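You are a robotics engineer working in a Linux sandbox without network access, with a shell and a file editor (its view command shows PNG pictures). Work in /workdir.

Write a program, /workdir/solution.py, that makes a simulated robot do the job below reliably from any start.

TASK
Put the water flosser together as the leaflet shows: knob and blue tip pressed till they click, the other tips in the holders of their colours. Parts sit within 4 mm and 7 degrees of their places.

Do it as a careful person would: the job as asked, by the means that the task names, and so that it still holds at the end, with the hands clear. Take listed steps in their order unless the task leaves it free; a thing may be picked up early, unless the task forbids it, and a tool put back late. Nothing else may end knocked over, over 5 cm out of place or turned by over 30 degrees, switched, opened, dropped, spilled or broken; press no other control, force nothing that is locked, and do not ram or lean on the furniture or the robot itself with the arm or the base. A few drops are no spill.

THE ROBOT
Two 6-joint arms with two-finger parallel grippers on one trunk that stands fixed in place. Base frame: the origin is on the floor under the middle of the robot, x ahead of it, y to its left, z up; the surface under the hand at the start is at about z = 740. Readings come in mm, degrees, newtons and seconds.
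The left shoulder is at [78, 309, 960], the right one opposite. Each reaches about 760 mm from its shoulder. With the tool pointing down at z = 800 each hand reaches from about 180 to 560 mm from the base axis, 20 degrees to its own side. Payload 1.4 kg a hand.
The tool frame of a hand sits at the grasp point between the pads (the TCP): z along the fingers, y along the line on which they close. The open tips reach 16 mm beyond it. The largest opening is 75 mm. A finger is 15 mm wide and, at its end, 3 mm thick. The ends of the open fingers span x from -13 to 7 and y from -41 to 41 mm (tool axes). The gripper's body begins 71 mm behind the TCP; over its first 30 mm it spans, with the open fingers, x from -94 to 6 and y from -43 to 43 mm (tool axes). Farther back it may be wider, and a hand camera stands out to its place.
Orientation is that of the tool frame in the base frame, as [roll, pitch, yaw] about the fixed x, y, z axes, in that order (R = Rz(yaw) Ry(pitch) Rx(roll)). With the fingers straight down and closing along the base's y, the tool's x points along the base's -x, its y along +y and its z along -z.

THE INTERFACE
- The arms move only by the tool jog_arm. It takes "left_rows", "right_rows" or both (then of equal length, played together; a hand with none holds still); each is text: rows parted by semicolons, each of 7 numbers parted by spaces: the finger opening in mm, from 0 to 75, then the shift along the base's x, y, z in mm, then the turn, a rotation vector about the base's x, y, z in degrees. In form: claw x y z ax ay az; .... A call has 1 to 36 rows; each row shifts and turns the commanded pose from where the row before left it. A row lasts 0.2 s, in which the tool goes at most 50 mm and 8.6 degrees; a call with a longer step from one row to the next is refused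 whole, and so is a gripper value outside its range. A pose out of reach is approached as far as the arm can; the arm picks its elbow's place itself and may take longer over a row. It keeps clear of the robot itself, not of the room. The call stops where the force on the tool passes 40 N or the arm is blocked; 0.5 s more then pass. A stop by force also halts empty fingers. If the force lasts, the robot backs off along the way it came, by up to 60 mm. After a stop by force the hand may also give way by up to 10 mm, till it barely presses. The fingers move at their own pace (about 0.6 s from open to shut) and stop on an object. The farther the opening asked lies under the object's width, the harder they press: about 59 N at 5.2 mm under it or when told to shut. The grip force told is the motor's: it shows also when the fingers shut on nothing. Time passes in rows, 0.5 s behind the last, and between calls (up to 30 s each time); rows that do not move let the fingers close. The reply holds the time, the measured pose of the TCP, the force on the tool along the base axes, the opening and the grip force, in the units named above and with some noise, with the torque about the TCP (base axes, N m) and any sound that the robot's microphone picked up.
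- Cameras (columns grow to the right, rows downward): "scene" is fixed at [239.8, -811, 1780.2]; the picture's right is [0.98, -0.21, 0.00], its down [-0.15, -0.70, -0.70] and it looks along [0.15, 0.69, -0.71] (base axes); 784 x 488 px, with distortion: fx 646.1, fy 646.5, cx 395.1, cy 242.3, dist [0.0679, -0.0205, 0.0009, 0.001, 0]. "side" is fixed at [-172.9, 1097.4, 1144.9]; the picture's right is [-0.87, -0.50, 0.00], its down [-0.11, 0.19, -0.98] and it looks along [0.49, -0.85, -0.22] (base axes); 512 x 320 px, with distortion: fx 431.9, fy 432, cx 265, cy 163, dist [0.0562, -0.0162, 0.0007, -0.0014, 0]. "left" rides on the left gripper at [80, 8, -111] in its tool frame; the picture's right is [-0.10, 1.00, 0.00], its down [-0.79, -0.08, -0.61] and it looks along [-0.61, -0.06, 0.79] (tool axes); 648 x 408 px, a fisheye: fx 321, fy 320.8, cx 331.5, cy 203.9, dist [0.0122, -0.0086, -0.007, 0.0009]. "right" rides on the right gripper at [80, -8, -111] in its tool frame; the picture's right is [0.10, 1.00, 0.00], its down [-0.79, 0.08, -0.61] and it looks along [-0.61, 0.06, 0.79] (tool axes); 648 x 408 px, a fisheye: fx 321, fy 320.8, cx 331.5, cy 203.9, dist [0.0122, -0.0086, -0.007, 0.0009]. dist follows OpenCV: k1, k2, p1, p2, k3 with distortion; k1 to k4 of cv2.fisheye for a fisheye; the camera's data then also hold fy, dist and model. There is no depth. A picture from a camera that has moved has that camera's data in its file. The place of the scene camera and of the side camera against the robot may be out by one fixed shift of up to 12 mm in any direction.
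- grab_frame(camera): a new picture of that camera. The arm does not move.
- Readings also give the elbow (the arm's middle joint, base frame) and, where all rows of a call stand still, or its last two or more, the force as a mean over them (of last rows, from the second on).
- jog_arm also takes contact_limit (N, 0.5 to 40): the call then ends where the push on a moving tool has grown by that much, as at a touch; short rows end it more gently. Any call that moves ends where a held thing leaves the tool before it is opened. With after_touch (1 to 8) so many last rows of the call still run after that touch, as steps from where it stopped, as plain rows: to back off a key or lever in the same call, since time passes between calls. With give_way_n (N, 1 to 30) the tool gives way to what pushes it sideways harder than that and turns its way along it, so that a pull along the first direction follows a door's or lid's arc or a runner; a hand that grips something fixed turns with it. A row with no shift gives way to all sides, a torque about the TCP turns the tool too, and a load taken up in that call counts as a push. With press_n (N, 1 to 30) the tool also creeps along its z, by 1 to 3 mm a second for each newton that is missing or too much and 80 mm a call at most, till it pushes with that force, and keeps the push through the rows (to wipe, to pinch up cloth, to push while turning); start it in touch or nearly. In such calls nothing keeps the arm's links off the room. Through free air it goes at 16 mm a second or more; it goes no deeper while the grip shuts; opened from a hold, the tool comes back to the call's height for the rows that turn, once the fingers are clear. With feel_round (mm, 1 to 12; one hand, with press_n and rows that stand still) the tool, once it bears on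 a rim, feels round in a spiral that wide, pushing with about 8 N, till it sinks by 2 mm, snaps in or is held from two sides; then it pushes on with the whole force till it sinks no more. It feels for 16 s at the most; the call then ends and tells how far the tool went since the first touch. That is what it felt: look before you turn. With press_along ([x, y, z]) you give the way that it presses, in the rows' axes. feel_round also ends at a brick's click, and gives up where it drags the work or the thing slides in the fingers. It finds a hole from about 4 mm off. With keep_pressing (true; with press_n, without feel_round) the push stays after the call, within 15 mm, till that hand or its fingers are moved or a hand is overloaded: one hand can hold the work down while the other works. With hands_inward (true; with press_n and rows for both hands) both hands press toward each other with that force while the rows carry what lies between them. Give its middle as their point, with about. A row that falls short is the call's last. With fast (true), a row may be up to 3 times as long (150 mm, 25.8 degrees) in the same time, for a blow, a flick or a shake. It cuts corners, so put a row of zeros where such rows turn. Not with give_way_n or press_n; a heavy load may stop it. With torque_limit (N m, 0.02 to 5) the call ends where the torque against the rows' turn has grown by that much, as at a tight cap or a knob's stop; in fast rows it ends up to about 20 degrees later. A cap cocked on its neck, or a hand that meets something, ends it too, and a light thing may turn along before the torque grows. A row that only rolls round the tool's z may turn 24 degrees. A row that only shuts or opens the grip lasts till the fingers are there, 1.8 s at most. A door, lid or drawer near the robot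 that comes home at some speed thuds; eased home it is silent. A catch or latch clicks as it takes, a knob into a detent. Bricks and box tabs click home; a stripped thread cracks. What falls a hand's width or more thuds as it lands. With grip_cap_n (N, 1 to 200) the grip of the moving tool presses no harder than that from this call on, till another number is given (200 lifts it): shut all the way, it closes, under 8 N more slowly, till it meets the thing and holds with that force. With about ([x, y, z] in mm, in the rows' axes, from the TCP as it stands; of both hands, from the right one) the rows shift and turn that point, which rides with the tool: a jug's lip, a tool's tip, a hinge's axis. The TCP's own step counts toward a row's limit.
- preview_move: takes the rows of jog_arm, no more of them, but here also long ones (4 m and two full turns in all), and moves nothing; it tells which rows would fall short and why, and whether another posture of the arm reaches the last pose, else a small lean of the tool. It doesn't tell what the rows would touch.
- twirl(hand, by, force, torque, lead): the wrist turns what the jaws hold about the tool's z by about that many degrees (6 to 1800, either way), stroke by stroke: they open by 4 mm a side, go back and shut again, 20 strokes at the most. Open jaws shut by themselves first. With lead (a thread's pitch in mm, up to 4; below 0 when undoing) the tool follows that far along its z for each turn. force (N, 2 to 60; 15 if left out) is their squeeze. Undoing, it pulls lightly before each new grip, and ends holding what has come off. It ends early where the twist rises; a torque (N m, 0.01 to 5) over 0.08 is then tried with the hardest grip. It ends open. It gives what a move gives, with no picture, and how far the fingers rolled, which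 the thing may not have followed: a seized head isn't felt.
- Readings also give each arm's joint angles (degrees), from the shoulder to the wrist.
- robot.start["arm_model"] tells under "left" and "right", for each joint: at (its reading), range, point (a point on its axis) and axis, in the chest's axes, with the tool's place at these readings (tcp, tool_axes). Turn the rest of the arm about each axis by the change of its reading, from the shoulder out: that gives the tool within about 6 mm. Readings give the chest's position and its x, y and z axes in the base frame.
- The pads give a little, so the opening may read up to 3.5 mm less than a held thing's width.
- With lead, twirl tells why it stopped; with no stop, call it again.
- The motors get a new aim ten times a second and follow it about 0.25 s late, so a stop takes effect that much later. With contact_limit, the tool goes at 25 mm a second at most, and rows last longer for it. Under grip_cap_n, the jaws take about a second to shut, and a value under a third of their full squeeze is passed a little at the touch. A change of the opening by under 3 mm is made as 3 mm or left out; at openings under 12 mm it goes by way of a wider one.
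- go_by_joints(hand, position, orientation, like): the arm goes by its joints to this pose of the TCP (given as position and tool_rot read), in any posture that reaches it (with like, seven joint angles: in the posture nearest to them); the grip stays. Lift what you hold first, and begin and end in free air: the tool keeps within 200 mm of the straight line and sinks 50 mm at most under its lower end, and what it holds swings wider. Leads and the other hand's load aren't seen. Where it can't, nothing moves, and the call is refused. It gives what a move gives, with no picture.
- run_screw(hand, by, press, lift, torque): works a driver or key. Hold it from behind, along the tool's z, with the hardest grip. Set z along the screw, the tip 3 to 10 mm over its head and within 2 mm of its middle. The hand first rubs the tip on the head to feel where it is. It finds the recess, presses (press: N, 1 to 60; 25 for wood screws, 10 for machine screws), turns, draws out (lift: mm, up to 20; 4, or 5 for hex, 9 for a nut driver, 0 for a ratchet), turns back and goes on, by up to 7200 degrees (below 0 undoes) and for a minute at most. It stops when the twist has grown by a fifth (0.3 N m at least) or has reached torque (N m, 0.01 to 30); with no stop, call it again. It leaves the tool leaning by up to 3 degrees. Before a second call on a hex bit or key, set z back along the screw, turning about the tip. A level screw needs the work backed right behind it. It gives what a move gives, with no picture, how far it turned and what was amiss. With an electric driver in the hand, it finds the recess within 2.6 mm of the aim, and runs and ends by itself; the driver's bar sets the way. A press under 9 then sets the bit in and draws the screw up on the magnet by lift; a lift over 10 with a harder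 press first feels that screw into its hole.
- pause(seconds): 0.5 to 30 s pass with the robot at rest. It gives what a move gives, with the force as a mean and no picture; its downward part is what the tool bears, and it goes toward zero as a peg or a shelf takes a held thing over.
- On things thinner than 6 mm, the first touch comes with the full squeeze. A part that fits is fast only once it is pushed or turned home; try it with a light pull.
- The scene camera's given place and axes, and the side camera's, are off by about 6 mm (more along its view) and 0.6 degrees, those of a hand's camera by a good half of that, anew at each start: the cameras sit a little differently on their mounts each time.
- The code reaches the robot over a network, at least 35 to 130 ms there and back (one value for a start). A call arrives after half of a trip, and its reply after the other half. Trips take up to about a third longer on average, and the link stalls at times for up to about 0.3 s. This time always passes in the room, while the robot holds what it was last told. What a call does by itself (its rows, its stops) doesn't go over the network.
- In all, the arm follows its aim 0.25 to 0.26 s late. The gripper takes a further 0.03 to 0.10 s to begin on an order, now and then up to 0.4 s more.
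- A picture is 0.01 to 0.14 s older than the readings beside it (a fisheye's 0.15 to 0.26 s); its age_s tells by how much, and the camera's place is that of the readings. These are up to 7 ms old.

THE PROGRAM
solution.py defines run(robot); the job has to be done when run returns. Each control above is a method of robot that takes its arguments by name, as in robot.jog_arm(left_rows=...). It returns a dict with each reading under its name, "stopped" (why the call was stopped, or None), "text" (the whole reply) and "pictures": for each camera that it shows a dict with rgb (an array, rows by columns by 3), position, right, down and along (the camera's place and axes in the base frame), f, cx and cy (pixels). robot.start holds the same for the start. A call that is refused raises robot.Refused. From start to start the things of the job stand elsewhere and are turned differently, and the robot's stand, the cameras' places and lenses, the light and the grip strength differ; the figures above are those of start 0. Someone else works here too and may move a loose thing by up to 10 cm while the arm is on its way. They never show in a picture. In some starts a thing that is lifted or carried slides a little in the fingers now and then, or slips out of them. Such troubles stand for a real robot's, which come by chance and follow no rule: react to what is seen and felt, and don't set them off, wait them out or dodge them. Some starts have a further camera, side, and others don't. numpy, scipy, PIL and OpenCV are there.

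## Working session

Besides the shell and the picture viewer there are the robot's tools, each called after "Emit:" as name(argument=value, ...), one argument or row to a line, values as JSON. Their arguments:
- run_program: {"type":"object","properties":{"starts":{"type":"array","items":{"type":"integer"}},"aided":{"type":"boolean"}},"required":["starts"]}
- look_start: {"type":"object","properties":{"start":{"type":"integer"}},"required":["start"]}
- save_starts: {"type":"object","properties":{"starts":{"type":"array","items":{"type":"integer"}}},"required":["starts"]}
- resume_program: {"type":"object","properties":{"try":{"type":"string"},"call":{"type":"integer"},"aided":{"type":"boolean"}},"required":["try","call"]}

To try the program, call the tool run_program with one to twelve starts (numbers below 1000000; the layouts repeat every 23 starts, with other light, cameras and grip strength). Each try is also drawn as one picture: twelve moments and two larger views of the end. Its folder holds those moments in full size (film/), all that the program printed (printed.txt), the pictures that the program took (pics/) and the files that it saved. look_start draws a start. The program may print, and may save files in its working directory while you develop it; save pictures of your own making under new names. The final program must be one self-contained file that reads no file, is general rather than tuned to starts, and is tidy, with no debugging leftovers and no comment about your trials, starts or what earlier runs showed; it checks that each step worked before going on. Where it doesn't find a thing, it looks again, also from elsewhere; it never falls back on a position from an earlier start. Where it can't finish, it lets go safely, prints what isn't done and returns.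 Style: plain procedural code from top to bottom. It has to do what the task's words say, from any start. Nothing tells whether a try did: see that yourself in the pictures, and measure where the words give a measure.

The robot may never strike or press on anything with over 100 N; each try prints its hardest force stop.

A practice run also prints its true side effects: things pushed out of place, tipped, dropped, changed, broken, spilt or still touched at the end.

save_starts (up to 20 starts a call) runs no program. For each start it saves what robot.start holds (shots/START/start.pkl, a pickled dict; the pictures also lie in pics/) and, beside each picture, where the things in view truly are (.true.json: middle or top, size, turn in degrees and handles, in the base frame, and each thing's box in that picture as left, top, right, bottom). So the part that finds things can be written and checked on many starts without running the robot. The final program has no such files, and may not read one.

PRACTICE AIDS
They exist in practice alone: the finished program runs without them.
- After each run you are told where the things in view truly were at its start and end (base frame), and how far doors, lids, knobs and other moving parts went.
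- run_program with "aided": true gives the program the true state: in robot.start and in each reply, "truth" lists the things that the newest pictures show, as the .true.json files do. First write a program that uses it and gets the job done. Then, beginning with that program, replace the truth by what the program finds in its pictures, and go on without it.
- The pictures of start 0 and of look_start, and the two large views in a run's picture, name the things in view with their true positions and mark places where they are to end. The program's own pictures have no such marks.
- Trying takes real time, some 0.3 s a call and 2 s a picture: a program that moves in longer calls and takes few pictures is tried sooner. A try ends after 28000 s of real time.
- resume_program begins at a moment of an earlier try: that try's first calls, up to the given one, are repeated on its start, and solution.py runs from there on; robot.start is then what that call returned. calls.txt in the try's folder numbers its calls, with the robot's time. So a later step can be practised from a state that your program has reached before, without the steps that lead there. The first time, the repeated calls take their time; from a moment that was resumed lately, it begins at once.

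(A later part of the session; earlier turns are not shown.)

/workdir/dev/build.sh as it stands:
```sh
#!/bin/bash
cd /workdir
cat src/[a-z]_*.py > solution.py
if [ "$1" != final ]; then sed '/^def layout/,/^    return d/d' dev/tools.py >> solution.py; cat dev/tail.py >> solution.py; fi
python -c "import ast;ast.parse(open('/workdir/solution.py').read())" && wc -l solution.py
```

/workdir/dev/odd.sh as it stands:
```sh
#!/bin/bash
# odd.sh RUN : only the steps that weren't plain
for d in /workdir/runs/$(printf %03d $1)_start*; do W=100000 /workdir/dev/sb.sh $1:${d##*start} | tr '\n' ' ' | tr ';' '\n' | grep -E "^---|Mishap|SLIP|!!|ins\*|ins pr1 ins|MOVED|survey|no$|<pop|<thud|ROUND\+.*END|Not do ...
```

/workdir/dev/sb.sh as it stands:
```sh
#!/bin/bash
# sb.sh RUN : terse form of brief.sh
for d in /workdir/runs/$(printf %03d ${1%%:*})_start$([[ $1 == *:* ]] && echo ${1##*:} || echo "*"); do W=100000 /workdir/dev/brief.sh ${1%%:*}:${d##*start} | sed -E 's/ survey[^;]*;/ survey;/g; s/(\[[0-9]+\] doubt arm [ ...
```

```bash
cd /workdir && cat src/e_task.py
```

```text
# ---------------------------------------------------------------- looking

VANTAGES = [(hand, shift(x, SIDE[hand] * y, z) @ turn('z', SIDE[hand] * bearing) @ turn('y', 180 - tilt))
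            for x, y, z, bearing, tilt in ((380, 230, 970, -25, 0), (400, 150, 1000, -50, 25), (400, 380, 980, 10, 20),
                                           (330, 200, 1000, -65, 0), (330, 220, 990, 60, 5), (480, 200, 1020, -20, 20),
                                           (330, 420, 990, -60, 5))
            for hand in HANDS]
counts = collections.Counter()      # how often each thing has been tried


def look(robot, camera, afar=False):
    """Takes a picture and updates everything that it shows."""
    view = make_view(robot.grab_frame(camera=camera)['pictures'][camera], camera)
    if afar:
        check_fingers(view)
    view['seen'] = register(view) if afar else track_all(view)
    return view


def lacking(names):
    return [name for name in names if name not in rest or name in missing]


def in_place(name):
    if lacking([name]) or parent[name] != PLACES[name][0]:
        return False
    T = inv(place_of(name)) @ pose(name)
    return name in clicked if name in CLICKING else length(T[:2, 3]) < 4 and T[2, 3] < 3.5 and lean_of(T) < 8


def find(views, name, anywhere=False):
    if search(views, name, anywhere):
        if name in TIPS and 'block' in rest and lean_of(pose(name)) < 20:
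            reframe(name, turn('z', yaw_of(pose('block')) - yaw_of(pose(name))))
        if entered(name):
            hand_over(name, PLACES[name][0])
        else:
            clicked.discard(name)


def look_about(robot, hand, afar=False):
    """Looks with the hand's camera and the scene's, and finds what stands on the table elsewhere than it did."""
    views = [look(robot, hand, afar), look(robot, 'scene')]
    for name in THINGS:
        share = views[0]['seen'].get(name, 0)
        if parent.get(name) is None and (lacking([name]) or share < 0 or name in dropped and 0 < share < .6):
            find(views, name)
    if 'tank' in rest and parent['tank'] is None and fallen(pose('tank')):
        check_tank_ends(views)
    return views


def tour(robot, vantages):
    """Takes the free hands in turn to these poses, or over them, and gives the views from each."""
    for hand, tool in vantages:
        tools = shift(z=[0, 40, 80]) @ tool
        if not held_by(hand) and travel(robot, hand, tools[np.isfinite(strain(joints_to(hand, tools)))], 75, 30):
            yield look_about(robot, hand, True)


def look_round(robot):
    """Looks at the table once with each hand, ready to see that a part in its place sits too high."""
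    for name in ORDER:
        if in_place(name) and name not in CLICKING:
            settle(name, parent[name], upright_in_place(name), [.7, .7, 1.7, 1, 1, .1])
    list(itertools.islice(tour(robot, VANTAGES), 2))


def survey(robot, names):
    """Looks over the table till these things are found, standing or fallen."""
    first = counts['surveys'] % 6
    counts['surveys'] += 1
    for views in tour(robot, VANTAGES[first:] + VANTAGES[:first]):
        for name in lacking(names):
            if parent.get(name) not in HANDS:
                find(views, name, True)
        if not lacking(names):
            return
    unseen = lacking(names)
    missing.difference_update(unseen)
    raise RuntimeError('not seen anywhere: ' + ', '.join(unseen))


def study_knob(robot):
    """Tells from views all round how the knob has come to rest: upright, upside down or on its side."""
    stances = np.array([shift(), shift(z=15.6) @ turn('x', 180),
                        *turn('z', np.arange(0, 360, 15)) @ shift(-7.8, 0, 13.1) @ turn('y', 90)])
    near = [(hand, shift(*pose('knob')[:3, 3]) @ turn('z', bearing) @ turn('y', 180 - tilt) @ shift(-20, 0, -110))
            for tilt, first in ((20, -150), (40, -120)) for hand in HANDS for bearing in range(first, 151, 50)]
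    scores = np.zeros(len(stances))
    for views in itertools.islice(tour(robot, near + VANTAGES), 9):
        x, y, z = apply(pose('knob'), middle_of('knob'))
        frames = shift(x, y, TABLE + 44 * (z > TABLE + 35)) @ stances
        scores += [knob_evidence(views[0], T) for T in frames]
    if scores.max() > .5:
        settle('knob', None, frames[scores.argmax()], [4, 4, .5, .3, .3, 8])


# ---------------------------------------------------------------- taking and leaving

def raised(hand, tool, most):
    """The pose raised by as much of this height as the arm reaches."""
    tools = shift(z=np.linspace(most, 0, 8)) @ tool
    return tools[np.argmax(strain(joints_to(hand, tools)) < strain(joints_to(hand, tool)) + 3)]


def check_still(name, before):
    if name in missing or length(twist_of(inv(before) @ pose(name))) > 25:
        raise RuntimeError(f'the {name} was not where it had been')


def approach(robot, name, plan):
    """Brings the open fingers round the part, by sight. Only a part that is hard to see may go unseen on the way."""
    hand, before, wary = plan['hand'], pose(name), counts['unseen', name] < 2
    slack = 2 if name == 'base' or name in WEIGHTS and fallen(before) else 1

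    def backed(distance):
        return pose(name) @ plan['grip'] @ shift(z=-distance)

    tried.append((hand, backed(0)))
    if not travel(robot, hand, [raised(hand, backed(BACK), up) for up in (70, 0)], open_width(plan['hold'][1])):
        raise RuntimeError(f'there was no clear way to the {name}')
    seen = look_about(robot, hand)[0]['seen'][name] > 0
    for distance in (BACK, BACK / 2.2, 0):
        check_still(name, before)
        steer(robot, hand, backed(distance))
        if look(robot, hand)['seen'][name] <= 0 and distance and (wary or not seen):
            counts['unseen', name] += 1
            missing.add(name)
    for _ in range(3):
        off = np.abs((inv(backed(0)) @ pose(hand))[:3, 3])
        if off.max() > 15:
            raise RuntimeError(f'the {hand} hand did not get to the {name}')
        if off[1] < .8 * slack and off.max() < 2 * slack:
            break
        home_in(robot, hand, pose(hand)[:3, 3], backed(0)[:3, 3], .8, 1.5)
        look(robot, hand)


def grip(robot, name, plan):
    """Closes the fingers on the part."""
    hand, (_, width, squeeze, _) = plan['hand'], plan['hold']
    taken.append(name)
    set_claw(robot, hand, 0, squeeze)
    grasp[hand] = opening[hand]
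    if abs(opening[hand] - width + 1) > min(3.5, width / 2):
        loosen(name, *upset(name))
        raise RuntimeError(f'the fingers missed the {name}')
    hand_over(name, hand)
    loosen(name, [.3, 1, .3, 2, .7, 2], pose(hand))
    look(robot, hand)


def lift(robot, name):
    hand = parent[name]
    steer(robot, hand, raised(hand, pose(hand), 40))
    look(robot, hand)


def withdraw(robot, hand):
    """Opens the fingers and backs off along them."""
    if claw[hand] == 0:
        set_claw(robot, hand, open_width(opening[hand] + 1))
    tools = pose(hand) @ shift(z=np.linspace(-BACK, 0, 6))
    steer(robot, hand, tools[np.argmax(np.isfinite(strain(joints_to(hand, tools))))])


def let_go(robot, name, carrier, local, doubt):
    """Leaves the held thing at this frame of its carrier, and looks how it rests."""
    hand = parent[name]
    ease(robot, hand)
    settle(name, carrier, local, doubt)
    withdraw(robot, hand)
    return look_about(robot, hand)


def carry(robot, name, goal):
    """Takes the held part over the goal, in the attitude that suits the arm best. Gives that attitude."""
    hand = parent[name]
    attitudes, costs = ways_to_leave(name, goal)
    for i in np.argsort(costs)[:min(4, np.isfinite(costs).sum())]:
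        tool = goal @ attitudes[i] @ inv(rest[name])
        if travel(robot, hand, [raised(hand, shift(z=PLACES[name][2] + 25) @ tool, up) for up in (40, 0)]):
            tried.append((hand, tool))
            look_about(robot, hand)
            return attitudes[i]
    raise RuntimeError(f'there was no clear way for the {name}')


def lay_aside(robot, name):
    """Lets the held part go, turned as it is, from as low over a free spot as the hand gets."""
    hand = parent[name]
    here = shift(*-pose(name)[:3, 3]) @ pose(hand)
    tools = np.array([shift(z=height) @ spot @ turn('z', angle) @ here for height in range(4, 125, 5)
                      for spot in free_spots(name, 6) for angle in (0, -45, 45)])
    if not travel(robot, hand, tools[np.isfinite(strain(joints_to(hand, tools)))], None, 2):
        raise RuntimeError(f'there was no free spot for the {name}')
    let_go(robot, name, None, flat(pose(name)), [10, 10, .3, .5, .5, 10])


def set_down(robot, name):
    """Leaves the held part at a free spot on the table."""
    hand, plan = parent[name], plan_relay(name)
    dropped.add(name)
    if not np.isfinite(plan['cost']):
        lay_aside(robot, name)
        return
    goal = plan['goal'] @ carry(robot, name, plan['goal'])
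    for height in (15, 4):
        steer(robot, hand, shift(z=height) @ goal @ inv(rest[name]), 8)
        look(robot, hand)
    send(robot, hand, leading(hand, line_to(hand, shift(z=-6) @ goal @ inv(rest[name])), 3)[0])
    let_go(robot, name, None, plan['goal'], [5, 5, .3, .5, .5, 10])


def drag_base(robot, plan):
    hand = plan['hand']
    approach(robot, 'base', plan)
    grip(robot, 'base', plan)
    tools = plan['path'] @ inv(pose('base')) @ pose(hand)
    postures = joints_to(hand, shift(z=pose(hand)[2, 3] - tools[:, 2, 3]) @ tools)
    if np.isfinite(postures).all():
        send(robot, hand, leading(hand, list(postures[1:]), 10)[0])
    let_go(robot, 'base', None, flat(pose('base')), [4, 4, .3, .2, .2, 4])


# ---------------------------------------------------------------- putting parts on

SEATED = [.7, .7, .3, .4, .4, .1]      # the doubt about a part that is home
TRIALS = ((0, 0), (0, 0), (-1.8, 0), (1.8, 0), (0, 1.6), (0, -1.6), (-3.6, 0), (3.6, 0))


def dipped(hand, point, q, depth):
    """The posture at which the shoulder alone has let the point down by so much; it moves most steadily alone."""
    return q + np.eye(6)[1] * depth / -rates(hand, point, q)[2, 1]


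def line_up(robot, name, attitude, aside):
    """Brings the held part to where the shoulder alone would dip it into the mouth of its place. Gives that mouth."""
    hand, rim, before = parent[name], PLACES[name][2], pose('base')

    def mouth():
        return shift(*(turn('z', read[hand][0]) @ shift(*aside))[:3, 3]) @ place_of(name) @ shift(z=rim) @ attitude

    def watch(camera):
        if look(robot, camera)['seen']['base'] < 0 and camera == hand:
            look_about(robot, hand)
        check_still('base', before)

    for height in (24, 7) if height_of(name) > rim + 25 else (7,):
        q = dipped(hand, mouth()[:3, 3], joints_to(hand, mouth() @ inv(rest[name])), -height)
        if not np.isfinite(q).all():
            raise RuntimeError(f'the place of the {name} was out of reach')
        steer(robot, hand, true_links(hand, q)[-1])
        watch(hand if height > 7 else 'scene')
    for last in (False, False, False, True):
        watch(hand)
        point = pose(name)[:3, 3]
        way = rates(hand, point)[:, 1] / -rates(hand, point)[2, 1]
        gap = (point - mouth()[:3, 3])[2]
        if last or entered(name) or length(point + gap * way - mouth()[:3, 3]) < .6 and 2 < gap < 10:
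            return mouth()[:3, 3]
        home_in(robot, hand, point, mouth()[:3, 3] - 6 * way, .45, 3)


def insert(robot, name, mouth):
    """Lets the part down through the mouth with a light push. Gives the tool's pose at which it would be home."""
    hand, point, rim = parent[name], pose(name)[:3, 3], PLACES[name][2]
    seat = dipped(hand, point, read[hand], point[2] - mouth[2] + rim)
    if length((true_links(hand, seat)[-1] @ rest[name])[:2, 3] - mouth[:2]) > 2.5:
        entry = dipped(hand, point, read[hand], point[2] - mouth[2] + 4)
        seat = joints_to(hand, shift(z=4 - rim) @ true_links(hand, entry)[-1])
        send(robot, hand, leading(hand, [entry], 3)[0])
    commands = leading(hand, [seat], 3)[0]
    send(robot, hand, commands + spaced([commands[-1], commands[-1] + lead(hand, point, np.array([0, 0, -3]))], 8))
    return true_links(hand, seat)[-1]


def press(robot, name, seat, most):
    """Pushes down harder and harder, and against any drift, till the part has clicked or is home.

    An arm that is held far off its command for long counts as blocked, so the hard pushes are short ones."""
    hand = parent[name]
    for force in range(6, most + 1, 3):
        if name in clicked or name not in CLICKING and height_of(name) < 1.5 or hand in astray:
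            break
        point, q = pose(name)[:3, 3], joints_to(hand, shift(z=max(0, pose(hand)[2, 3] - seat[2, 3])) @ seat)
        drift = (rates(hand, point) @ (read[hand] - q))[:2]
        command = at_ease(hand, q) + lead(hand, point, np.r_[np.clip(-.35 * drift, -2.5, 2.5), -force])
        if length((true_links(hand, command)[-1] - pose(hand))[:3, 3]) < 100:
            send(robot, hand, spaced([aim[hand], command], 12))
        else:
            send(robot, hand, spaced([aim[hand], command, command, aim[hand]], 35))


def jostle(name):
    """Allows that a push on the part has slid the base, or tilted its carrier in its seat."""
    loosen('base', [1.5, 1.5, 0, 0, 0, 1])
    if PLACES[name][0] != 'base':
        loosen(PLACES[name][0], [.3, .3, 0, 2.5, 2.5, 0])


def press_home(robot, name, seat, most):
    """Presses the part that has entered its place all the way in, lets go and sees how it sits."""
    carrier = PLACES[name][0]
    press(robot, name, seat, 33 if name in CLICKING else most)
    height, doubt = (0, .3) if name in clicked else (max(0, height_of(name)), 2.5)
    local = upright_in_place(name)
    jostle(name)
    if parent[carrier] == 'base':
        settle(carrier, 'base', upright_in_place(carrier), SEATED)
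    views = let_go(robot, name, carrier, local @ shift(z=height), [.7, .7, doubt, 1.5, 1.5, .1])
    if name == 'lid':
        check_lid(views)
    if in_place(name):
        settle(name, carrier, local, SEATED)
        tried.clear()
        if name not in clicked and max(view['seen'][name] for view in views) <= 0:
            missing.add(name)


def put(robot, name):
    """Puts the held part into its place."""
    hand, carrier = parent[name], PLACES[name][0]
    before = pose(carrier)
    attitude = carry(robot, name, place_of(name))
    for aside in TRIALS:
        check_still(carrier, before)
        mouth = line_up(robot, name, attitude, aside)
        if lean_of(inv(place_of(name) @ attitude) @ pose(name)) > 8:
            mouth = line_up(robot, name, attitude, aside)
        seat = insert(robot, name, mouth)
        look(robot, hand)
        if not entered(name):
            press(robot, name, seat, 6)
            jostle(name)
            look(robot, hand)
        if name in clicked or entered(name):
            press_home(robot, name, seat, 12)
            return
        ease(robot, hand)
        steer(robot, hand, shift(z=12) @ pose(hand))
        loosen(name, *upset(name))
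    raise RuntimeError(f'the {name} would not go in')


# ---------------------------------------------------------------- the job

def once_more(key, most):
    """Counts a try and tells whether it is one of so many in a row; after those, one is left out."""
    counts[key] += 1
    return counts[key] % (most + 1) > 0


def undone():
    """The parts that aren't in their places: one that is held first, then in the leaflet's order."""
    return sorted((name for name in ORDER if not in_place(name)), key=lambda name: parent.get(name) not in HANDS)


def take(robot, name):
    """Takes the part up and brings it to its place, or to where it can be taken better; or presses it home."""
    if name == 'knob' and name in dropped and not entered(name):
        study_knob(robot)
    plan = plan_transfer(name, pose(name), place_of(name), known())
    relay = plan_relay(name) if plan['cost'] > 15 and not entered(name) else dict(total=np.inf)
    plan = relay if relay['total'] < min(plan['cost'], 60 if fallen(pose(name)) else 35) else plan
    if not np.isfinite(plan['cost']):
        tried.clear()
        missing.add(name)
        raise RuntimeError(f'no grip suited the {name}')
    hand = plan['hand']
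    approach(robot, name, plan)
    if in_place(name):
        withdraw(robot, hand)
        return
    grip(robot, name, plan)
    if entered(name) and once_more(('press', name), 1):
        press_home(robot, name, shift(z=-max(height_of(name), 2)) @ pose(hand), 21)
    else:
        lift(robot, name)
        (set_down if plan is relay else put)(robot, name)


def step(robot, name):
    """Does the next thing that brings the part nearer to its place."""
    carrier, held = PLACES[name][0], parent.get(name) in HANDS
    needed = ['base', carrier] + [name] * (not held)
    if lacking(needed):
        survey(robot, needed)
    elif held and (name in clicked or entered(name)):
        press_home(robot, name, pose(parent[name]), 12)
    elif held:
        ready = carrier == 'base' or in_place(carrier)
        (put if ready and once_more(('put', name), 2) else set_down)(robot, name)
    else:
        free = not rides('wand', 'base') and counts['strokes'] < 8
        stroke = plan_drag([part for part in undone() if part in rest]) if free else None
        if stroke:
            counts.update({'strokes': 1, name: -1})
            drag_base(robot, stroke)
        else:
            take(robot, name)


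def recover(robot):
    """Gets the hands out of the way after a mishap."""
    for hand in HANDS:
        name = held_by(hand)
        if name == 'base':
            let_go(robot, name, None, flat(pose(name)), [4, 4, .3, .2, .2, 4])
        elif path_room(hand, read[hand][None], opening[hand])[0] < 25:
            if not name:
                withdraw(robot, hand)
            elif name not in clicked and not entered(name):
                ease(robot, hand)
                lift(robot, name)


def put_away(robot, hand, leave):
    """Ends with the hand empty and clear of the work."""
    name = held_by(hand)
    if name and (name in clicked or entered(name)):
        press_home(robot, name, pose(hand), 12)
    elif name:
        leave(robot, name)
    park(robot, hand)


def attempt(robot, action, *arguments):
    """Runs the action and, if it goes wrong, says so and recovers."""
    try:
        for hand in list(astray):
            take_bearings(robot, hand)
        action(robot, *arguments)
    except (RuntimeError, ValueError, robot.Refused) as mishap:
        print('Mishap:', mishap)
        if action is not recover:
            attempt(robot, recover)


def run(robot):
    start_filter(robot.start)
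    start_arms()
    for hand in HANDS:
        check_fingers(make_view(robot.start['pictures'][hand], hand))
    overview = make_view(robot.start['pictures']['scene'], 'scene')
    for name in THINGS:
        find([overview], name)
    attempt(robot, look_round)
    if lacking(THINGS):
        attempt(robot, survey, THINGS)
    front.append(min((T[0, 3] for T in known().values()), default=400))
    for _ in range(3):
        while undone() and counts[undone()[0]] < 16:
            counts[undone()[0]] += 1
            attempt(robot, step, undone()[0])
        attempt(robot, look_round)
        if not undone():
            break
    for leave, hand in itertools.product((set_down, lay_aside), HANDS):
        attempt(robot, put_away, hand, leave)
    print('Not done: ' + ', '.join(undone()) if undone() else 'The flosser is put together.')
```

```bash
cd /workdir && dev/build.sh && tail -n 60 solution.py | grep -n -i "shove\|sabot"
```

```text
2109 solution.py
```

Emit:
run_program(
  starts=[178,179,180,181,182,183,184,185,186,187,188,189],
)

```text
start 178: the program ran to its end; ended at 588 s after 400 calls; force stops 1, the hardest at 40 N; side effects: none; picture: runs/036_start178/film.png
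truly, at the start (base frame, mm): flosser base middle [591.0, 93.0, 774.0], turned -93.0 degrees; flosser tank middle [755.0, 154.0, 792.0], turned 112.0 degrees; flosser tank lid middle [518.0, -167.0, 752.0], turned -53.0 degrees; flosser wand middle [571.0, 235.0, 799.0], turned -87.0 degrees; pink flosser tip middle [471.0, 257.0, 792.0], turned -102.0 degrees; yellow flosser tip middle [500.0, 389.0, 792.0], turned -102.0 degrees; green flosser tip middle [480.0, 301.0, 792.0], turned -102.0 degrees; pressure knob middle [484.0, -3.0, 748.0], turned -74.0 degrees; blue flosser tip middle [490.0, 345.0, 792.0], turned -102.0 degrees; tip block middle [487.0, 323.0, 750.0], turned -102.0 degrees
truly, at the end (base frame, mm): flosser base middle [541.0, 86.0, 774.0], turned -61.0 degrees; flosser tank middle [586.0, 52.0, 836.0], turned 88.0 degrees; flosser tank lid middle [585.0, 51.0, 894.0], turned -30.0 degrees; flosser wand middle [535.0, 142.0, 843.0], turned -98.0 degrees; pink flosser tip middle [472.0, 132.0, 831.0], turned -133.0 degrees; yellow flosser tip middle [489.0, 101.0, 831.0], turned -133.0 degrees; green flosser tip middle [506.0, 68.0, 831.0], turned -96.0 degrees; pressure knob middle [534.0, 20.0, 792.0], turned -81.0 degrees; blue flosser tip middle [533.0, 143.0, 935.0], turned -116.0 degrees; tip block middle [487.0, 322.0, 750.0], turned -102.0 degrees
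The flosser is put together.

start 179: the program ran to its end; ended at 567 s after 397 calls; force stops 0; side effects: none; picture: runs/036_start179/film.png
truly, at the start (base frame, mm): flosser base middle [510.0, 74.0, 774.0], turned 178.0 degrees; flosser tank middle [626.0, -266.0, 792.0], turned 58.0 degrees; flosser tank lid middle [579.0, -99.0, 752.0], turned -85.0 degrees; flosser wand middle [664.0, 32.0, 799.0], turned -161.0 degrees; pink flosser tip middle [542.0, 251.0, 792.0], turned -78.0 degrees; yellow flosser tip middle [513.0, 383.0, 792.0], turned -78.0 degrees; green flosser tip middle [532.0, 295.0, 792.0], turned -78.0 degrees; pressure knob middle [385.0, -114.0, 748.0], turned -123.0 degrees; blue flosser tip middle [522.0, 339.0, 792.0], turned -78.0 degrees; tip block middle [529.0, 317.0, 750.0], turned -78.0 degrees
truly, at the end (base frame, mm): flosser base middle [452.0, 49.0, 774.0], turned -61.0 degrees; flosser tank middle [496.0, 14.0, 836.0], turned 92.0 degrees; flosser tank lid middle [496.0, 13.0, 894.0], turned -72.0 degrees; flosser wand middle [446.0, 105.0, 843.0], turned -162.0 degrees; pink flosser tip middle [382.0, 95.0, 831.0], turned -122.0 degrees; yellow flosser tip middle [400.0, 63.0, 831.0], turned -132.0 degrees; green flosser tip middle [417.0, 32.0, 831.0], turned -120.0 degrees; pressure knob middle [445.0, -17.0, 792.0], turned -124.0 degrees; blue flosser tip middle [445.0, 106.0, 935.0], turned -121.0 degrees; tip block middle [529.0, 316.0, 750.0], turned -77.0 degrees
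The flosser is put together.

start 180: the program ran to its end; ended at 636 s after 403 calls; force stops 0; side effects: none; picture: runs/036_start180/film.png
truly, at the start (base frame, mm): flosser base middle [616.0, 0.0, 774.0], turned 115.0 degrees; flosser tank middle [457.0, -35.0, 792.0], turned -120.0 degrees; flosser tank lid middle [383.0, 105.0, 752.0], turned -160.0 degrees; flosser wand middle [431.0, 491.0, 799.0], turned -149.0 degrees; pink flosser tip middle [417.0, 237.0, 792.0], turned -113.0 degrees; yellow flosser tip middle [469.0, 361.0, 792.0], turned -113.0 degrees; green flosser tip middle [434.0, 278.0, 792.0], turned -113.0 degrees; pressure knob middle [546.0, 253.0, 748.0], turned -121.0 degrees; blue flosser tip middle [452.0, 319.0, 792.0], turned -113.0 degrees; tip block middle [445.0, 298.0, 750.0], turned -113.0 degrees
truly, at the end (base frame, mm): flosser base middle [539.0, 92.0, 774.0], turned -58.0 degrees; flosser tank middle [586.0, 59.0, 836.0], turned -105.0 degrees; flosser tank lid middle [586.0, 59.0, 894.0], turned -132.0 degrees; flosser wand middle [530.0, 148.0, 843.0], turned 172.0 degrees; pink flosser tip middle [467.0, 134.0, 831.0], turned -124.0 degrees; yellow flosser tip middle [487.0, 104.0, 831.0], turned -142.0 degrees; green flosser tip middle [505.0, 72.0, 831.0], turned -91.0 degrees; pressure knob middle [536.0, 25.0, 792.0], turned -179.0 degrees; blue flosser tip middle [528.0, 149.0, 935.0], turned -112.0 degrees; tip block middle [445.0, 297.0, 750.0], turned -113.0 degrees
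The flosser is put together.

start 181: the program ran to its end; ended at 640 s after 433 calls; force stops 0; side effects: none; picture: runs/036_start181/film.png
truly, at the start (base frame, mm): flosser base middle [569.0, 129.0, 774.0], turned -91.0 degrees; flosser tank middle [532.0, -126.0, 792.0], turned -47.0 degrees; flosser tank lid middle [520.0, -241.0, 752.0], turned 72.0 degrees; flosser wand middle [387.0, 45.0, 799.0], turned -126.0 degrees; pink flosser tip middle [388.0, 136.0, 792.0], turned -99.0 degrees; yellow flosser tip middle [411.0, 269.0, 792.0], turned -99.0 degrees; green flosser tip middle [396.0, 180.0, 792.0], turned -99.0 degrees; pressure knob middle [385.0, -119.0, 748.0], turned -169.0 degrees; blue flosser tip middle [403.0, 224.0, 792.0], turned -99.0 degrees; tip block middle [401.0, 202.0, 750.0], turned -99.0 degrees
truly, at the end (base frame, mm): flosser base middle [528.0, 29.0, 774.0], turned -64.0 degrees; flosser tank middle [571.0, -8.0, 836.0], turned -41.0 degrees; flosser tank lid middle [570.0, -8.0, 894.0], turned 102.0 degrees; flosser wand middle [525.0, 85.0, 843.0], turned -119.0 degrees; pink flosser tip middle [461.0, 78.0, 831.0], turned -128.0 degrees; yellow flosser tip middle [477.0, 46.0, 831.0], turned -126.0 degrees; green flosser tip middle [492.0, 14.0, 831.0], turned -121.0 degrees; pressure knob middle [517.0, -37.0, 792.0], turned -162.0 degrees; blue flosser tip middle [523.0, 86.0, 935.0], turned -116.0 degrees; tip block middle [402.0, 201.0, 750.0], turned -100.0 degrees
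The flosser is put together.

start 182: the program ran to its end; ended at 521 s after 376 calls; force stops 0; side effects: none; picture: runs/036_start182/film.png
truly, at the start (base frame, mm): flosser base middle [558.0, 144.0, 774.0], turned 179.0 degrees; flosser tank middle [489.0, -23.0, 792.0], turned 178.0 degrees; flosser tank lid middle [341.0, 117.0, 752.0], turned 140.0 degrees; flosser wand middle [587.0, -60.0, 799.0], turned 131.0 degrees; pink flosser tip middle [436.0, 270.0, 792.0], turned -87.0 degrees; yellow flosser tip middle [429.0, 405.0, 792.0], turned -87.0 degrees; green flosser tip middle [433.0, 315.0, 792.0], turned -87.0 degrees; pressure knob middle [332.0, -77.0, 748.0], turned 33.0 degrees; blue flosser tip middle [431.0, 360.0, 792.0], turned -87.0 degrees; tip block middle [434.0, 337.0, 750.0], turned -87.0 degrees
truly, at the end (base frame, mm): flosser base middle [554.0, 135.0, 774.0], turned -82.0 degrees; flosser tank middle [584.0, 86.0, 836.0], turned -169.0 degrees; flosser tank lid middle [584.0, 86.0, 894.0], turned 166.0 degrees; flosser wand middle [568.0, 190.0, 843.0], turned 155.0 degrees; pink flosser tip middle [505.0, 202.0, 831.0], turned -137.0 degrees; yellow flosser tip middle [510.0, 167.0, 831.0], turned -149.0 degrees; green flosser tip middle [515.0, 131.0, 831.0], turned -119.0 degrees; pressure knob middle [524.0, 75.0, 792.0], turned 59.0 degrees; blue flosser tip middle [566.0, 190.0, 935.0], turned -95.0 degrees; tip block middle [435.0, 337.0, 750.0], turned -87.0 degrees
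The flosser is put together.

start 183: the program ran to its end; ended at 630 s after 422 calls; force stops 0; side effects: none; picture: runs/036_start183/film.png
truly, at the start (base frame, mm): flosser base middle [532.0, 123.0, 774.0], turned -166.0 degrees; flosser tank middle [592.0, -138.0, 792.0], turned -163.0 degrees; flosser tank lid middle [361.0, -59.0, 752.0], turned -110.0 degrees; flosser wand middle [428.0, 319.0, 799.0], turned -36.0 degrees; pink flosser tip middle [522.0, 286.0, 792.0], turned -104.0 degrees; yellow flosser tip middle [556.0, 417.0, 792.0], turned -104.0 degrees; green flosser tip middle [533.0, 330.0, 792.0], turned -104.0 degrees; pressure knob middle [447.0, -203.0, 748.0], turned -171.0 degrees; blue flosser tip middle [544.0, 373.0, 792.0], turned -104.0 degrees; tip block middle [541.0, 351.0, 750.0], turned -104.0 degrees
truly, at the end (base frame, mm): flosser base middle [473.0, 72.0, 774.0], turned -75.0 degrees; flosser tank middle [508.0, 28.0, 836.0], turned -44.0 degrees; flosser tank lid middle [507.0, 28.0, 894.0], turned -112.0 degrees; flosser wand middle [481.0, 129.0, 843.0], turned -57.0 degrees; pink flosser tip middle [417.0, 133.0, 831.0], turned -141.0 degrees; yellow flosser tip middle [426.0, 99.0, 831.0], turned -141.0 degrees; green flosser tip middle [435.0, 63.0, 831.0], turned -112.0 degrees; pressure knob middle [451.0, 10.0, 792.0], turned -54.0 degrees; blue flosser tip middle [479.0, 129.0, 935.0], turned -117.0 degrees; tip block middle [540.0, 351.0, 750.0], turned -104.0 degrees
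The flosser is put together.

start 184: the program ran to its end; ended at 509 s after 338 calls; force stops 0; side effects: none; picture: runs/036_start184/film.png
truly, at the start (base frame, mm): flosser base middle [337.0, 338.0, 774.0], turned 83.0 degrees; flosser tank middle [441.0, 100.0, 792.0], turned 16.0 degrees; flosser tank lid middle [470.0, -248.0, 752.0], turned -35.0 degrees; flosser wand middle [641.0, 210.0, 799.0], turned 132.0 degrees; pink flosser tip middle [465.0, 267.0, 792.0], turned -121.0 degrees; yellow flosser tip middle [535.0, 383.0, 792.0], turned -121.0 degrees; green flosser tip middle [489.0, 306.0, 792.0], turned -121.0 degrees; pressure knob middle [570.0, 151.0, 748.0], turned 141.0 degrees; blue flosser tip middle [512.0, 344.0, 792.0], turned -121.0 degrees; tip block middle [502.0, 324.0, 750.0], turned -121.0 degrees
truly, at the end (base frame, mm): flosser base middle [333.0, 135.0, 774.0], turned 93.0 degrees; flosser tank middle [308.0, 185.0, 836.0], turned 71.0 degrees; flosser tank lid middle [307.0, 185.0, 894.0], turned 22.0 degrees; flosser wand middle [313.0, 82.0, 843.0], turned 104.0 degrees; pink flosser tip middle [374.0, 67.0, 831.0], turned -152.0 degrees; yellow flosser tip middle [372.0, 103.0, 831.0], turned -170.0 degrees; green flosser tip middle [369.0, 138.0, 831.0], turned -110.0 degrees; pressure knob middle [368.0, 192.0, 792.0], turned -180.0 degrees; blue flosser tip middle [312.0, 83.0, 935.0], turned -136.0 degrees; tip block middle [501.0, 323.0, 750.0], turned -121.0 degrees
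The flosser is put together.

start 185: the program ran to its end; ended at 677 s after 449 calls; force stops 0; side effects: none; picture: runs/036_start185/film.png
truly, at the start (base frame, mm): flosser base middle [659.0, -39.0, 774.0], turned 89.0 degrees; flosser tank middle [438.0, -7.0, 792.0], turned 150.0 degrees; flosser tank lid middle [572.0, 136.0, 752.0], turned 51.0 degrees; flosser wand middle [664.0, 273.0, 799.0], turned 74.0 degrees; pink flosser tip middle [445.0, 330.0, 792.0], turned -80.0 degrees; yellow flosser tip middle [421.0, 463.0, 792.0], turned -80.0 degrees; green flosser tip middle [437.0, 375.0, 792.0], turned -80.0 degrees; pressure knob middle [600.0, 216.0, 748.0], turned 66.0 degrees; blue flosser tip middle [429.0, 419.0, 792.0], turned -80.0 degrees; tip block middle [435.0, 397.0, 750.0], turned -80.0 degrees
truly, at the end (base frame, mm): flosser base middle [481.0, 11.0, 774.0], turned -56.0 degrees; flosser tank middle [529.0, -20.0, 836.0], turned 170.0 degrees; flosser tank lid middle [528.0, -19.0, 894.0], turned 36.0 degrees; flosser wand middle [470.0, 67.0, 843.0], turned 42.0 degrees; pink flosser tip middle [408.0, 51.0, 831.0], turned -128.0 degrees; yellow flosser tip middle [429.0, 20.0, 831.0], turned -134.0 degrees; green flosser tip middle [448.0, -9.0, 831.0], turned -122.0 degrees; pressure knob middle [481.0, -56.0, 792.0], turned 100.0 degrees; blue flosser tip middle [469.0, 68.0, 935.0], turned -116.0 degrees; tip block middle [436.0, 397.0, 750.0], turned -80.0 degrees
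The flosser is put together.

start 186: the program ran to its end; ended at 576 s after 406 calls; force stops 0; side effects: none; picture: runs/036_start186/film.png
truly, at the start (base frame, mm): flosser base middle [598.0, -21.0, 774.0], turned 149.0 degrees; flosser tank middle [661.0, -194.0, 792.0], turned 68.0 degrees; flosser tank lid middle [423.0, -157.0, 752.0], turned 52.0 degrees; flosser wand middle [641.0, 349.0, 799.0], turned -122.0 degrees; pink flosser tip middle [512.0, 137.0, 792.0], turned -66.0 degrees; yellow flosser tip middle [457.0, 261.0, 792.0], turned -66.0 degrees; green flosser tip middle [493.0, 178.0, 792.0], turned -66.0 degrees; pressure knob middle [369.0, 43.0, 748.0], turned 27.0 degrees; blue flosser tip middle [475.0, 220.0, 792.0], turned -66.0 degrees; tip block middle [486.0, 200.0, 750.0], turned -66.0 degrees
truly, at the end (base frame, mm): flosser base middle [517.0, -26.0, 774.0], turned -72.0 degrees; flosser tank middle [554.0, -68.0, 836.0], turned 79.0 degrees; flosser tank lid middle [554.0, -67.0, 894.0], turned 53.0 degrees; flosser wand middle [522.0, 31.0, 843.0], turned -151.0 degrees; pink flosser tip middle [457.0, 31.0, 831.0], turned -85.0 degrees; yellow flosser tip middle [469.0, -2.0, 831.0], turned -126.0 degrees; green flosser tip middle [479.0, -36.0, 831.0], turned -108.0 degrees; pressure knob middle [498.0, -90.0, 792.0], turned 3.0 degrees; blue flosser tip middle [520.0, 31.0, 935.0], turned -114.0 degrees; tip block middle [485.0, 200.0, 750.0], turned -67.0 degrees
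The flosser is put together.

start 187: the program ran to its end; ended at 1181 s after 587 calls; force stops 1, the hardest at 40 N; side effects: none; picture: runs/036_start187/film.png
truly, at the start (base frame, mm): flosser base middle [480.0, 22.0, 774.0], turned 111.0 degrees; flosser tank middle [689.0, -224.0, 792.0], turned 134.0 degrees; flosser tank lid middle [402.0, -201.0, 752.0], turned 77.0 degrees; flosser wand middle [545.0, 167.0, 799.0], turned 82.0 degrees; pink flosser tip middle [412.0, 192.0, 792.0], turned -113.0 degrees; yellow flosser tip middle [465.0, 316.0, 792.0], turned -113.0 degrees; green flosser tip middle [430.0, 233.0, 792.0], turned -113.0 degrees; pressure knob middle [633.0, 0.0, 748.0], turned 80.0 degrees; blue flosser tip middle [448.0, 275.0, 792.0], turned -113.0 degrees; tip block middle [440.0, 253.0, 750.0], turned -113.0 degrees
truly, at the end (base frame, mm): flosser base middle [459.0, 4.0, 774.0], turned -84.0 degrees; flosser tank middle [487.0, -46.0, 836.0], turned 157.0 degrees; flosser tank lid middle [486.0, -47.0, 894.0], turned 93.0 degrees; flosser wand middle [476.0, 58.0, 843.0], turned 70.0 degrees; pink flosser tip middle [412.0, 192.0, 792.0], turned -113.0 degrees; yellow flosser tip middle [465.0, 316.0, 792.0], turned -113.0 degrees; green flosser tip middle [430.0, 233.0, 792.0], turned -113.0 degrees; pressure knob middle [427.0, -55.0, 792.0], turned 68.0 degrees; blue flosser tip middle [474.0, 59.0, 935.0], turned -125.0 degrees; tip block middle [440.0, 253.0, 750.0], turned -113.0 degrees
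Not done: green, yellow, pink

start 188: the program ran to its end; ended at 659 s after 422 calls; force stops 0; side effects: none; picture: runs/036_start188/film.png
truly, at the start (base frame, mm): flosser base middle [626.0, 20.0, 774.0], turned 93.0 degrees; flosser tank middle [374.0, -171.0, 792.0], turned -120.0 degrees; flosser tank lid middle [625.0, -365.0, 752.0], turned 60.0 degrees; flosser wand middle [442.0, 50.0, 799.0], turned 15.0 degrees; pink flosser tip middle [402.0, 120.0, 792.0], turned -113.0 degrees; yellow flosser tip middle [454.0, 244.0, 792.0], turned -113.0 degrees; green flosser tip middle [419.0, 161.0, 792.0], turned -113.0 degrees; pressure knob middle [484.0, -197.0, 748.0], turned -121.0 degrees; blue flosser tip middle [436.0, 203.0, 792.0], turned -113.0 degrees; tip block middle [429.0, 181.0, 750.0], turned -113.0 degrees
truly, at the end (base frame, mm): flosser base middle [524.0, -68.0, 774.0], turned -86.0 degrees; flosser tank middle [549.0, -118.0, 836.0], turned -108.0 degrees; flosser tank lid middle [548.0, -119.0, 894.0], turned 95.0 degrees; flosser wand middle [543.0, -14.0, 843.0], turned 2.0 degrees; pink flosser tip middle [480.0, 2.0, 831.0], turned -141.0 degrees; yellow flosser tip middle [483.0, -33.0, 831.0], turned -153.0 degrees; green flosser tip middle [485.0, -70.0, 831.0], turned -125.0 degrees; pressure knob middle [490.0, -125.0, 792.0], turned -112.0 degrees; blue flosser tip middle [541.0, -13.0, 935.0], turned -127.0 degrees; tip block middle [428.0, 179.0, 750.0], turned -113.0 degrees
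The flosser is put together.

start 189: the program ran to its end; ended at 457 s after 336 calls; force stops 0; side effects: none; picture: runs/036_start189/film.png
truly, at the start (base frame, mm): flosser base middle [423.0, 122.0, 774.0], turned 159.0 degrees; flosser tank middle [366.0, -54.0, 792.0], turned 40.0 degrees; flosser tank lid middle [522.0, -162.0, 752.0], turned -167.0 degrees; flosser wand middle [432.0, 293.0, 799.0], turned 163.0 degrees; pink flosser tip middle [495.0, 317.0, 792.0], turned -95.0 degrees; yellow flosser tip middle [506.0, 451.0, 792.0], turned -95.0 degrees; green flosser tip middle [498.0, 361.0, 792.0], turned -95.0 degrees; pressure knob middle [586.0, 12.0, 748.0], turned 68.0 degrees; blue flosser tip middle [502.0, 406.0, 792.0], turned -95.0 degrees; tip block middle [502.0, 384.0, 750.0], turned -95.0 degrees
truly, at the end (base frame, mm): flosser base middle [423.0, 122.0, 774.0], turned 159.0 degrees; flosser tank middle [366.0, 120.0, 836.0], turned 54.0 degrees; flosser tank lid middle [365.0, 121.0, 894.0], turned -128.0 degrees; flosser wand middle [463.0, 83.0, 843.0], turned 137.0 degrees; pink flosser tip middle [502.0, 134.0, 831.0], turned -135.0 degrees; yellow flosser tip middle [468.0, 146.0, 831.0], turned -110.0 degrees; green flosser tip middle [434.0, 158.0, 831.0], turned -80.0 degrees; pressure knob middle [385.0, 178.0, 792.0], turned 18.0 degrees; blue flosser tip middle [462.0, 84.0, 935.0], turned -123.0 degrees; tip block middle [502.0, 384.0, 750.0], turned -95.0 degrees
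The flosser is put together.
```

```bash
cd /workdir && dev/odd.sh 36 | head -80; grep -n Mishap runs/036_start187/printed.txt | head -70; ls runs/036_start187
```

```text
#178 doubt [8] ROUND+ [8] base L50/30: 1 Mishap: the base was not where it had been [21] search base True [21] survey; [184] wand L62/20: 1 [198] SLIP wand left [-3 -2 -28] agree 36 122 [218] SLIP wand left [1 0 -3] agree 103 108 ins OK; [226] blue L42/30: 4 ins [263] !! jog_arm stopped in row 3 (left hand): the force on the tool passed its limit at 40 N ['heard: snap'] pr6 OK;
#179 [8] ; [67] tank R55/30: 1 [83] SLIP tank right [2 -1 -7] agree 67 163 ins OK;
#180 [8] ROUND+ [8] base R50/50: 4 Mishap: the base was not where it had been [17] search base True [17] survey;
#181 doubt [8] ROUND+ [8] knob L 4/20: 4 Mishap: the knob was not where it had been [20] search knob True (([404 , -205, 739]), 2) MOVED 88 [20] survey; [20] knob L 4/30: 5 Mishap: the left hand did not get to the knob [37] base L50/20: 1 [54] dragged [527 25 -65]; [95] tank R55/30: 1 ins pr1 ins OK;
#182 doubt [8] ; [161] wand L62/40: 1 [176] SLIP wand left [1 -0 -5] agree 54 66 ins OK;
#183 doubt [8] ;
#184 [8] ; Mishap: no grip suited the lid [84] search lid True (([467 , -235, 739]), 0) MOVED 604 [84] survey;
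#185 [8] ; [63] knob L 4/30: 7 [115] SLIP knob left [2 -1 -1] agree 28 37 ins <snap> pr5 OK;
#186 [8] ;
#187 [8] ; Mishap: not seen anywhere: blue [314] blue L42/30: 4 ins [363] !! jog_arm stopped in row 3 (left hand): the force on the tool passed its limit at 40 N ['heard: snap'] pr6 OK; [369] bearings [-0 -0 -0 0 -0 0] [376] survey; [376] green L42/20: 3 Mishap: the green was not where it had been [412] survey; [412] green L42/50: 4 Mishap: the green was not where it had been [443] survey; [443] green L18/50: 5 Mishap: the green was not where it had been [471] survey; [471] green L42/20: 6 Mishap: the green was not where it had been [499] survey; [499] green L18/40: 7 Mishap: the green was not where it had been [527] survey; [527] green L42/50: 7 Mishap: the green was not where it had been [
#188 [8] ;
#189 [8] ;
calls.txt
film
film.png
log.pkl
log.txt
o003.jpg
o004.jpg
o007.jpg
o008.jpg
o011.jpg
o012.jpg
o015.jpg
o016.jpg
o019.jpg
o020.jpg
o023.jpg
o024.jpg
o027.jpg
o028.jpg
o031.jpg
o032.jpg
o035.jpg
o036.jpg
o039.jpg
o040.jpg
o043.jpg
o044.jpg
o047.jpg
o048.jpg
o051.jpg
o052.jpg
o054.jpg
o055.jpg
o057.jpg
o059.jpg
o061.jpg
o067.jpg
o069.jpg
o075.jpg
o076.jpg
o078.jpg
o079.jpg
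o081.jpg
o083.jpg
o085.jpg
o087.jpg
o093.jpg
o094.jpg
o096.jpg
o097.jpg
o099.jpg
o101.jpg
o103.jpg
o105.jpg
o107.jpg
o110.jpg
o111.jpg
o113.jpg
o115.jpg
o116.jpg
o119.jpg
o121.jpg
o123.jpg
o126.jpg
o128.jpg
o136.jpg
o137.jpg
o140.jpg
o141.jpg
o143.jpg
o145.jpg
o147.jpg
o149.jpg
o151.jpg
o153.jpg
o154.jpg
o156.jpg
o158.jpg
o159.jpg
o164.jpg
o170.jpg
o173.jpg
o177.jpg
o178.jpg
o180.jpg
o181.jpg
o183.jpg
o185.jpg
o187.jpg
o189.jpg
o191.jpg
o193.jpg
o194.jpg
o196.jpg
o198.jpg
o199.jpg
o204.jpg
o208.jpg
o210.jpg
o214.jpg
o215.jpg
o218.jpg
o219.jpg
o221.jpg
o223.jpg
o225.jpg
o231.jpg
o235.jpg
o237.jpg
o239.jpg
o241.jpg
o242.jpg
o244.jpg
o246.jpg
o247.jpg
o257.jpg
o259.jpg
o261.jpg
o264.jpg
o268.jpg
o269.jpg
o272.jpg
o273.jpg
o276.jpg
o277.jpg
o280.jpg
o281.jpg
o284.jpg
o285.jpg
o288.jpg
o289.jpg
o292.jpg
o293.jpg
o296.jpg
o297.jpg
o300.jpg
o301.jpg
o304.jpg
o305.jpg
o308.jpg
o309.jpg
o312.jpg
o313.jpg
o316.jpg
o317.jpg
o319.jpg
o321.jpg
o323.jpg
o327.jpg
o329.jpg
o331.jpg
o333.jpg
o335.jpg
o336.jpg
o338.jpg
o340.jpg
o341.jpg
o347.jpg
o355.jpg
o357.jpg
o367.jpg
o368.jpg
o371.jpg
o372.jpg
o375.jpg
o376.jpg
o379.jpg
o380.jpg
o383.jpg
o384.jpg
o387.jpg
o388.jpg
o391.jpg
o392.jpg
o395.jpg
o396.jpg
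o399.jpg
o400.jpg
o403.jpg
o404.jpg
o407.jpg
o408.jpg
o411.jpg
o412.jpg
o415.jpg
o416.jpg
o418.jpg
o419.jpg
o422.jpg
o423.jpg
o426.jpg
o427.jpg
o430.jpg
o431.jpg
o434.jpg
o435.jpg
o438.jpg
o439.jpg
o442.jpg
o443.jpg
o446.jpg
o447.jpg
o450.jpg
o451.jpg
o454.jpg
o455.jpg
o458.jpg
o459.jpg
o462.jpg
o463.jpg
o466.jpg
o467.jpg
o470.jpg
o471.jpg
o474.jpg
o475.jpg
o478.jpg
o479.jpg
o482.jpg
o483.jpg
o486.jpg
o487.jpg
o490.jpg
o491.jpg
o494.jpg
o495.jpg
o498.jpg
o499.jpg
o502.jpg
o503.jpg
o506.jpg
o507.jpg
o510.jpg
o511.jpg
o514.jpg
o515.jpg
o518.jpg
o519.jpg
o522.jpg
o523.jpg
o526.jpg
o527.jpg
o530.jpg
o531.jpg
o533.jpg
o534.jpg
o537.jpg
o538.jpg
o541.jpg
o542.jpg
o545.jpg
o546.jpg
o549.jpg
o550.jpg
o553.jpg
o554.jpg
o557.jpg
o558.jpg
o561.jpg
o562.jpg
o565.jpg
o566.jpg
o569.jpg
o570.jpg
o573.jpg
o574.jpg
o577.jpg
o578.jpg
o581.jpg
o582.jpg
o585.jpg
o586.jpg
pics
printed.txt
solution.py
```

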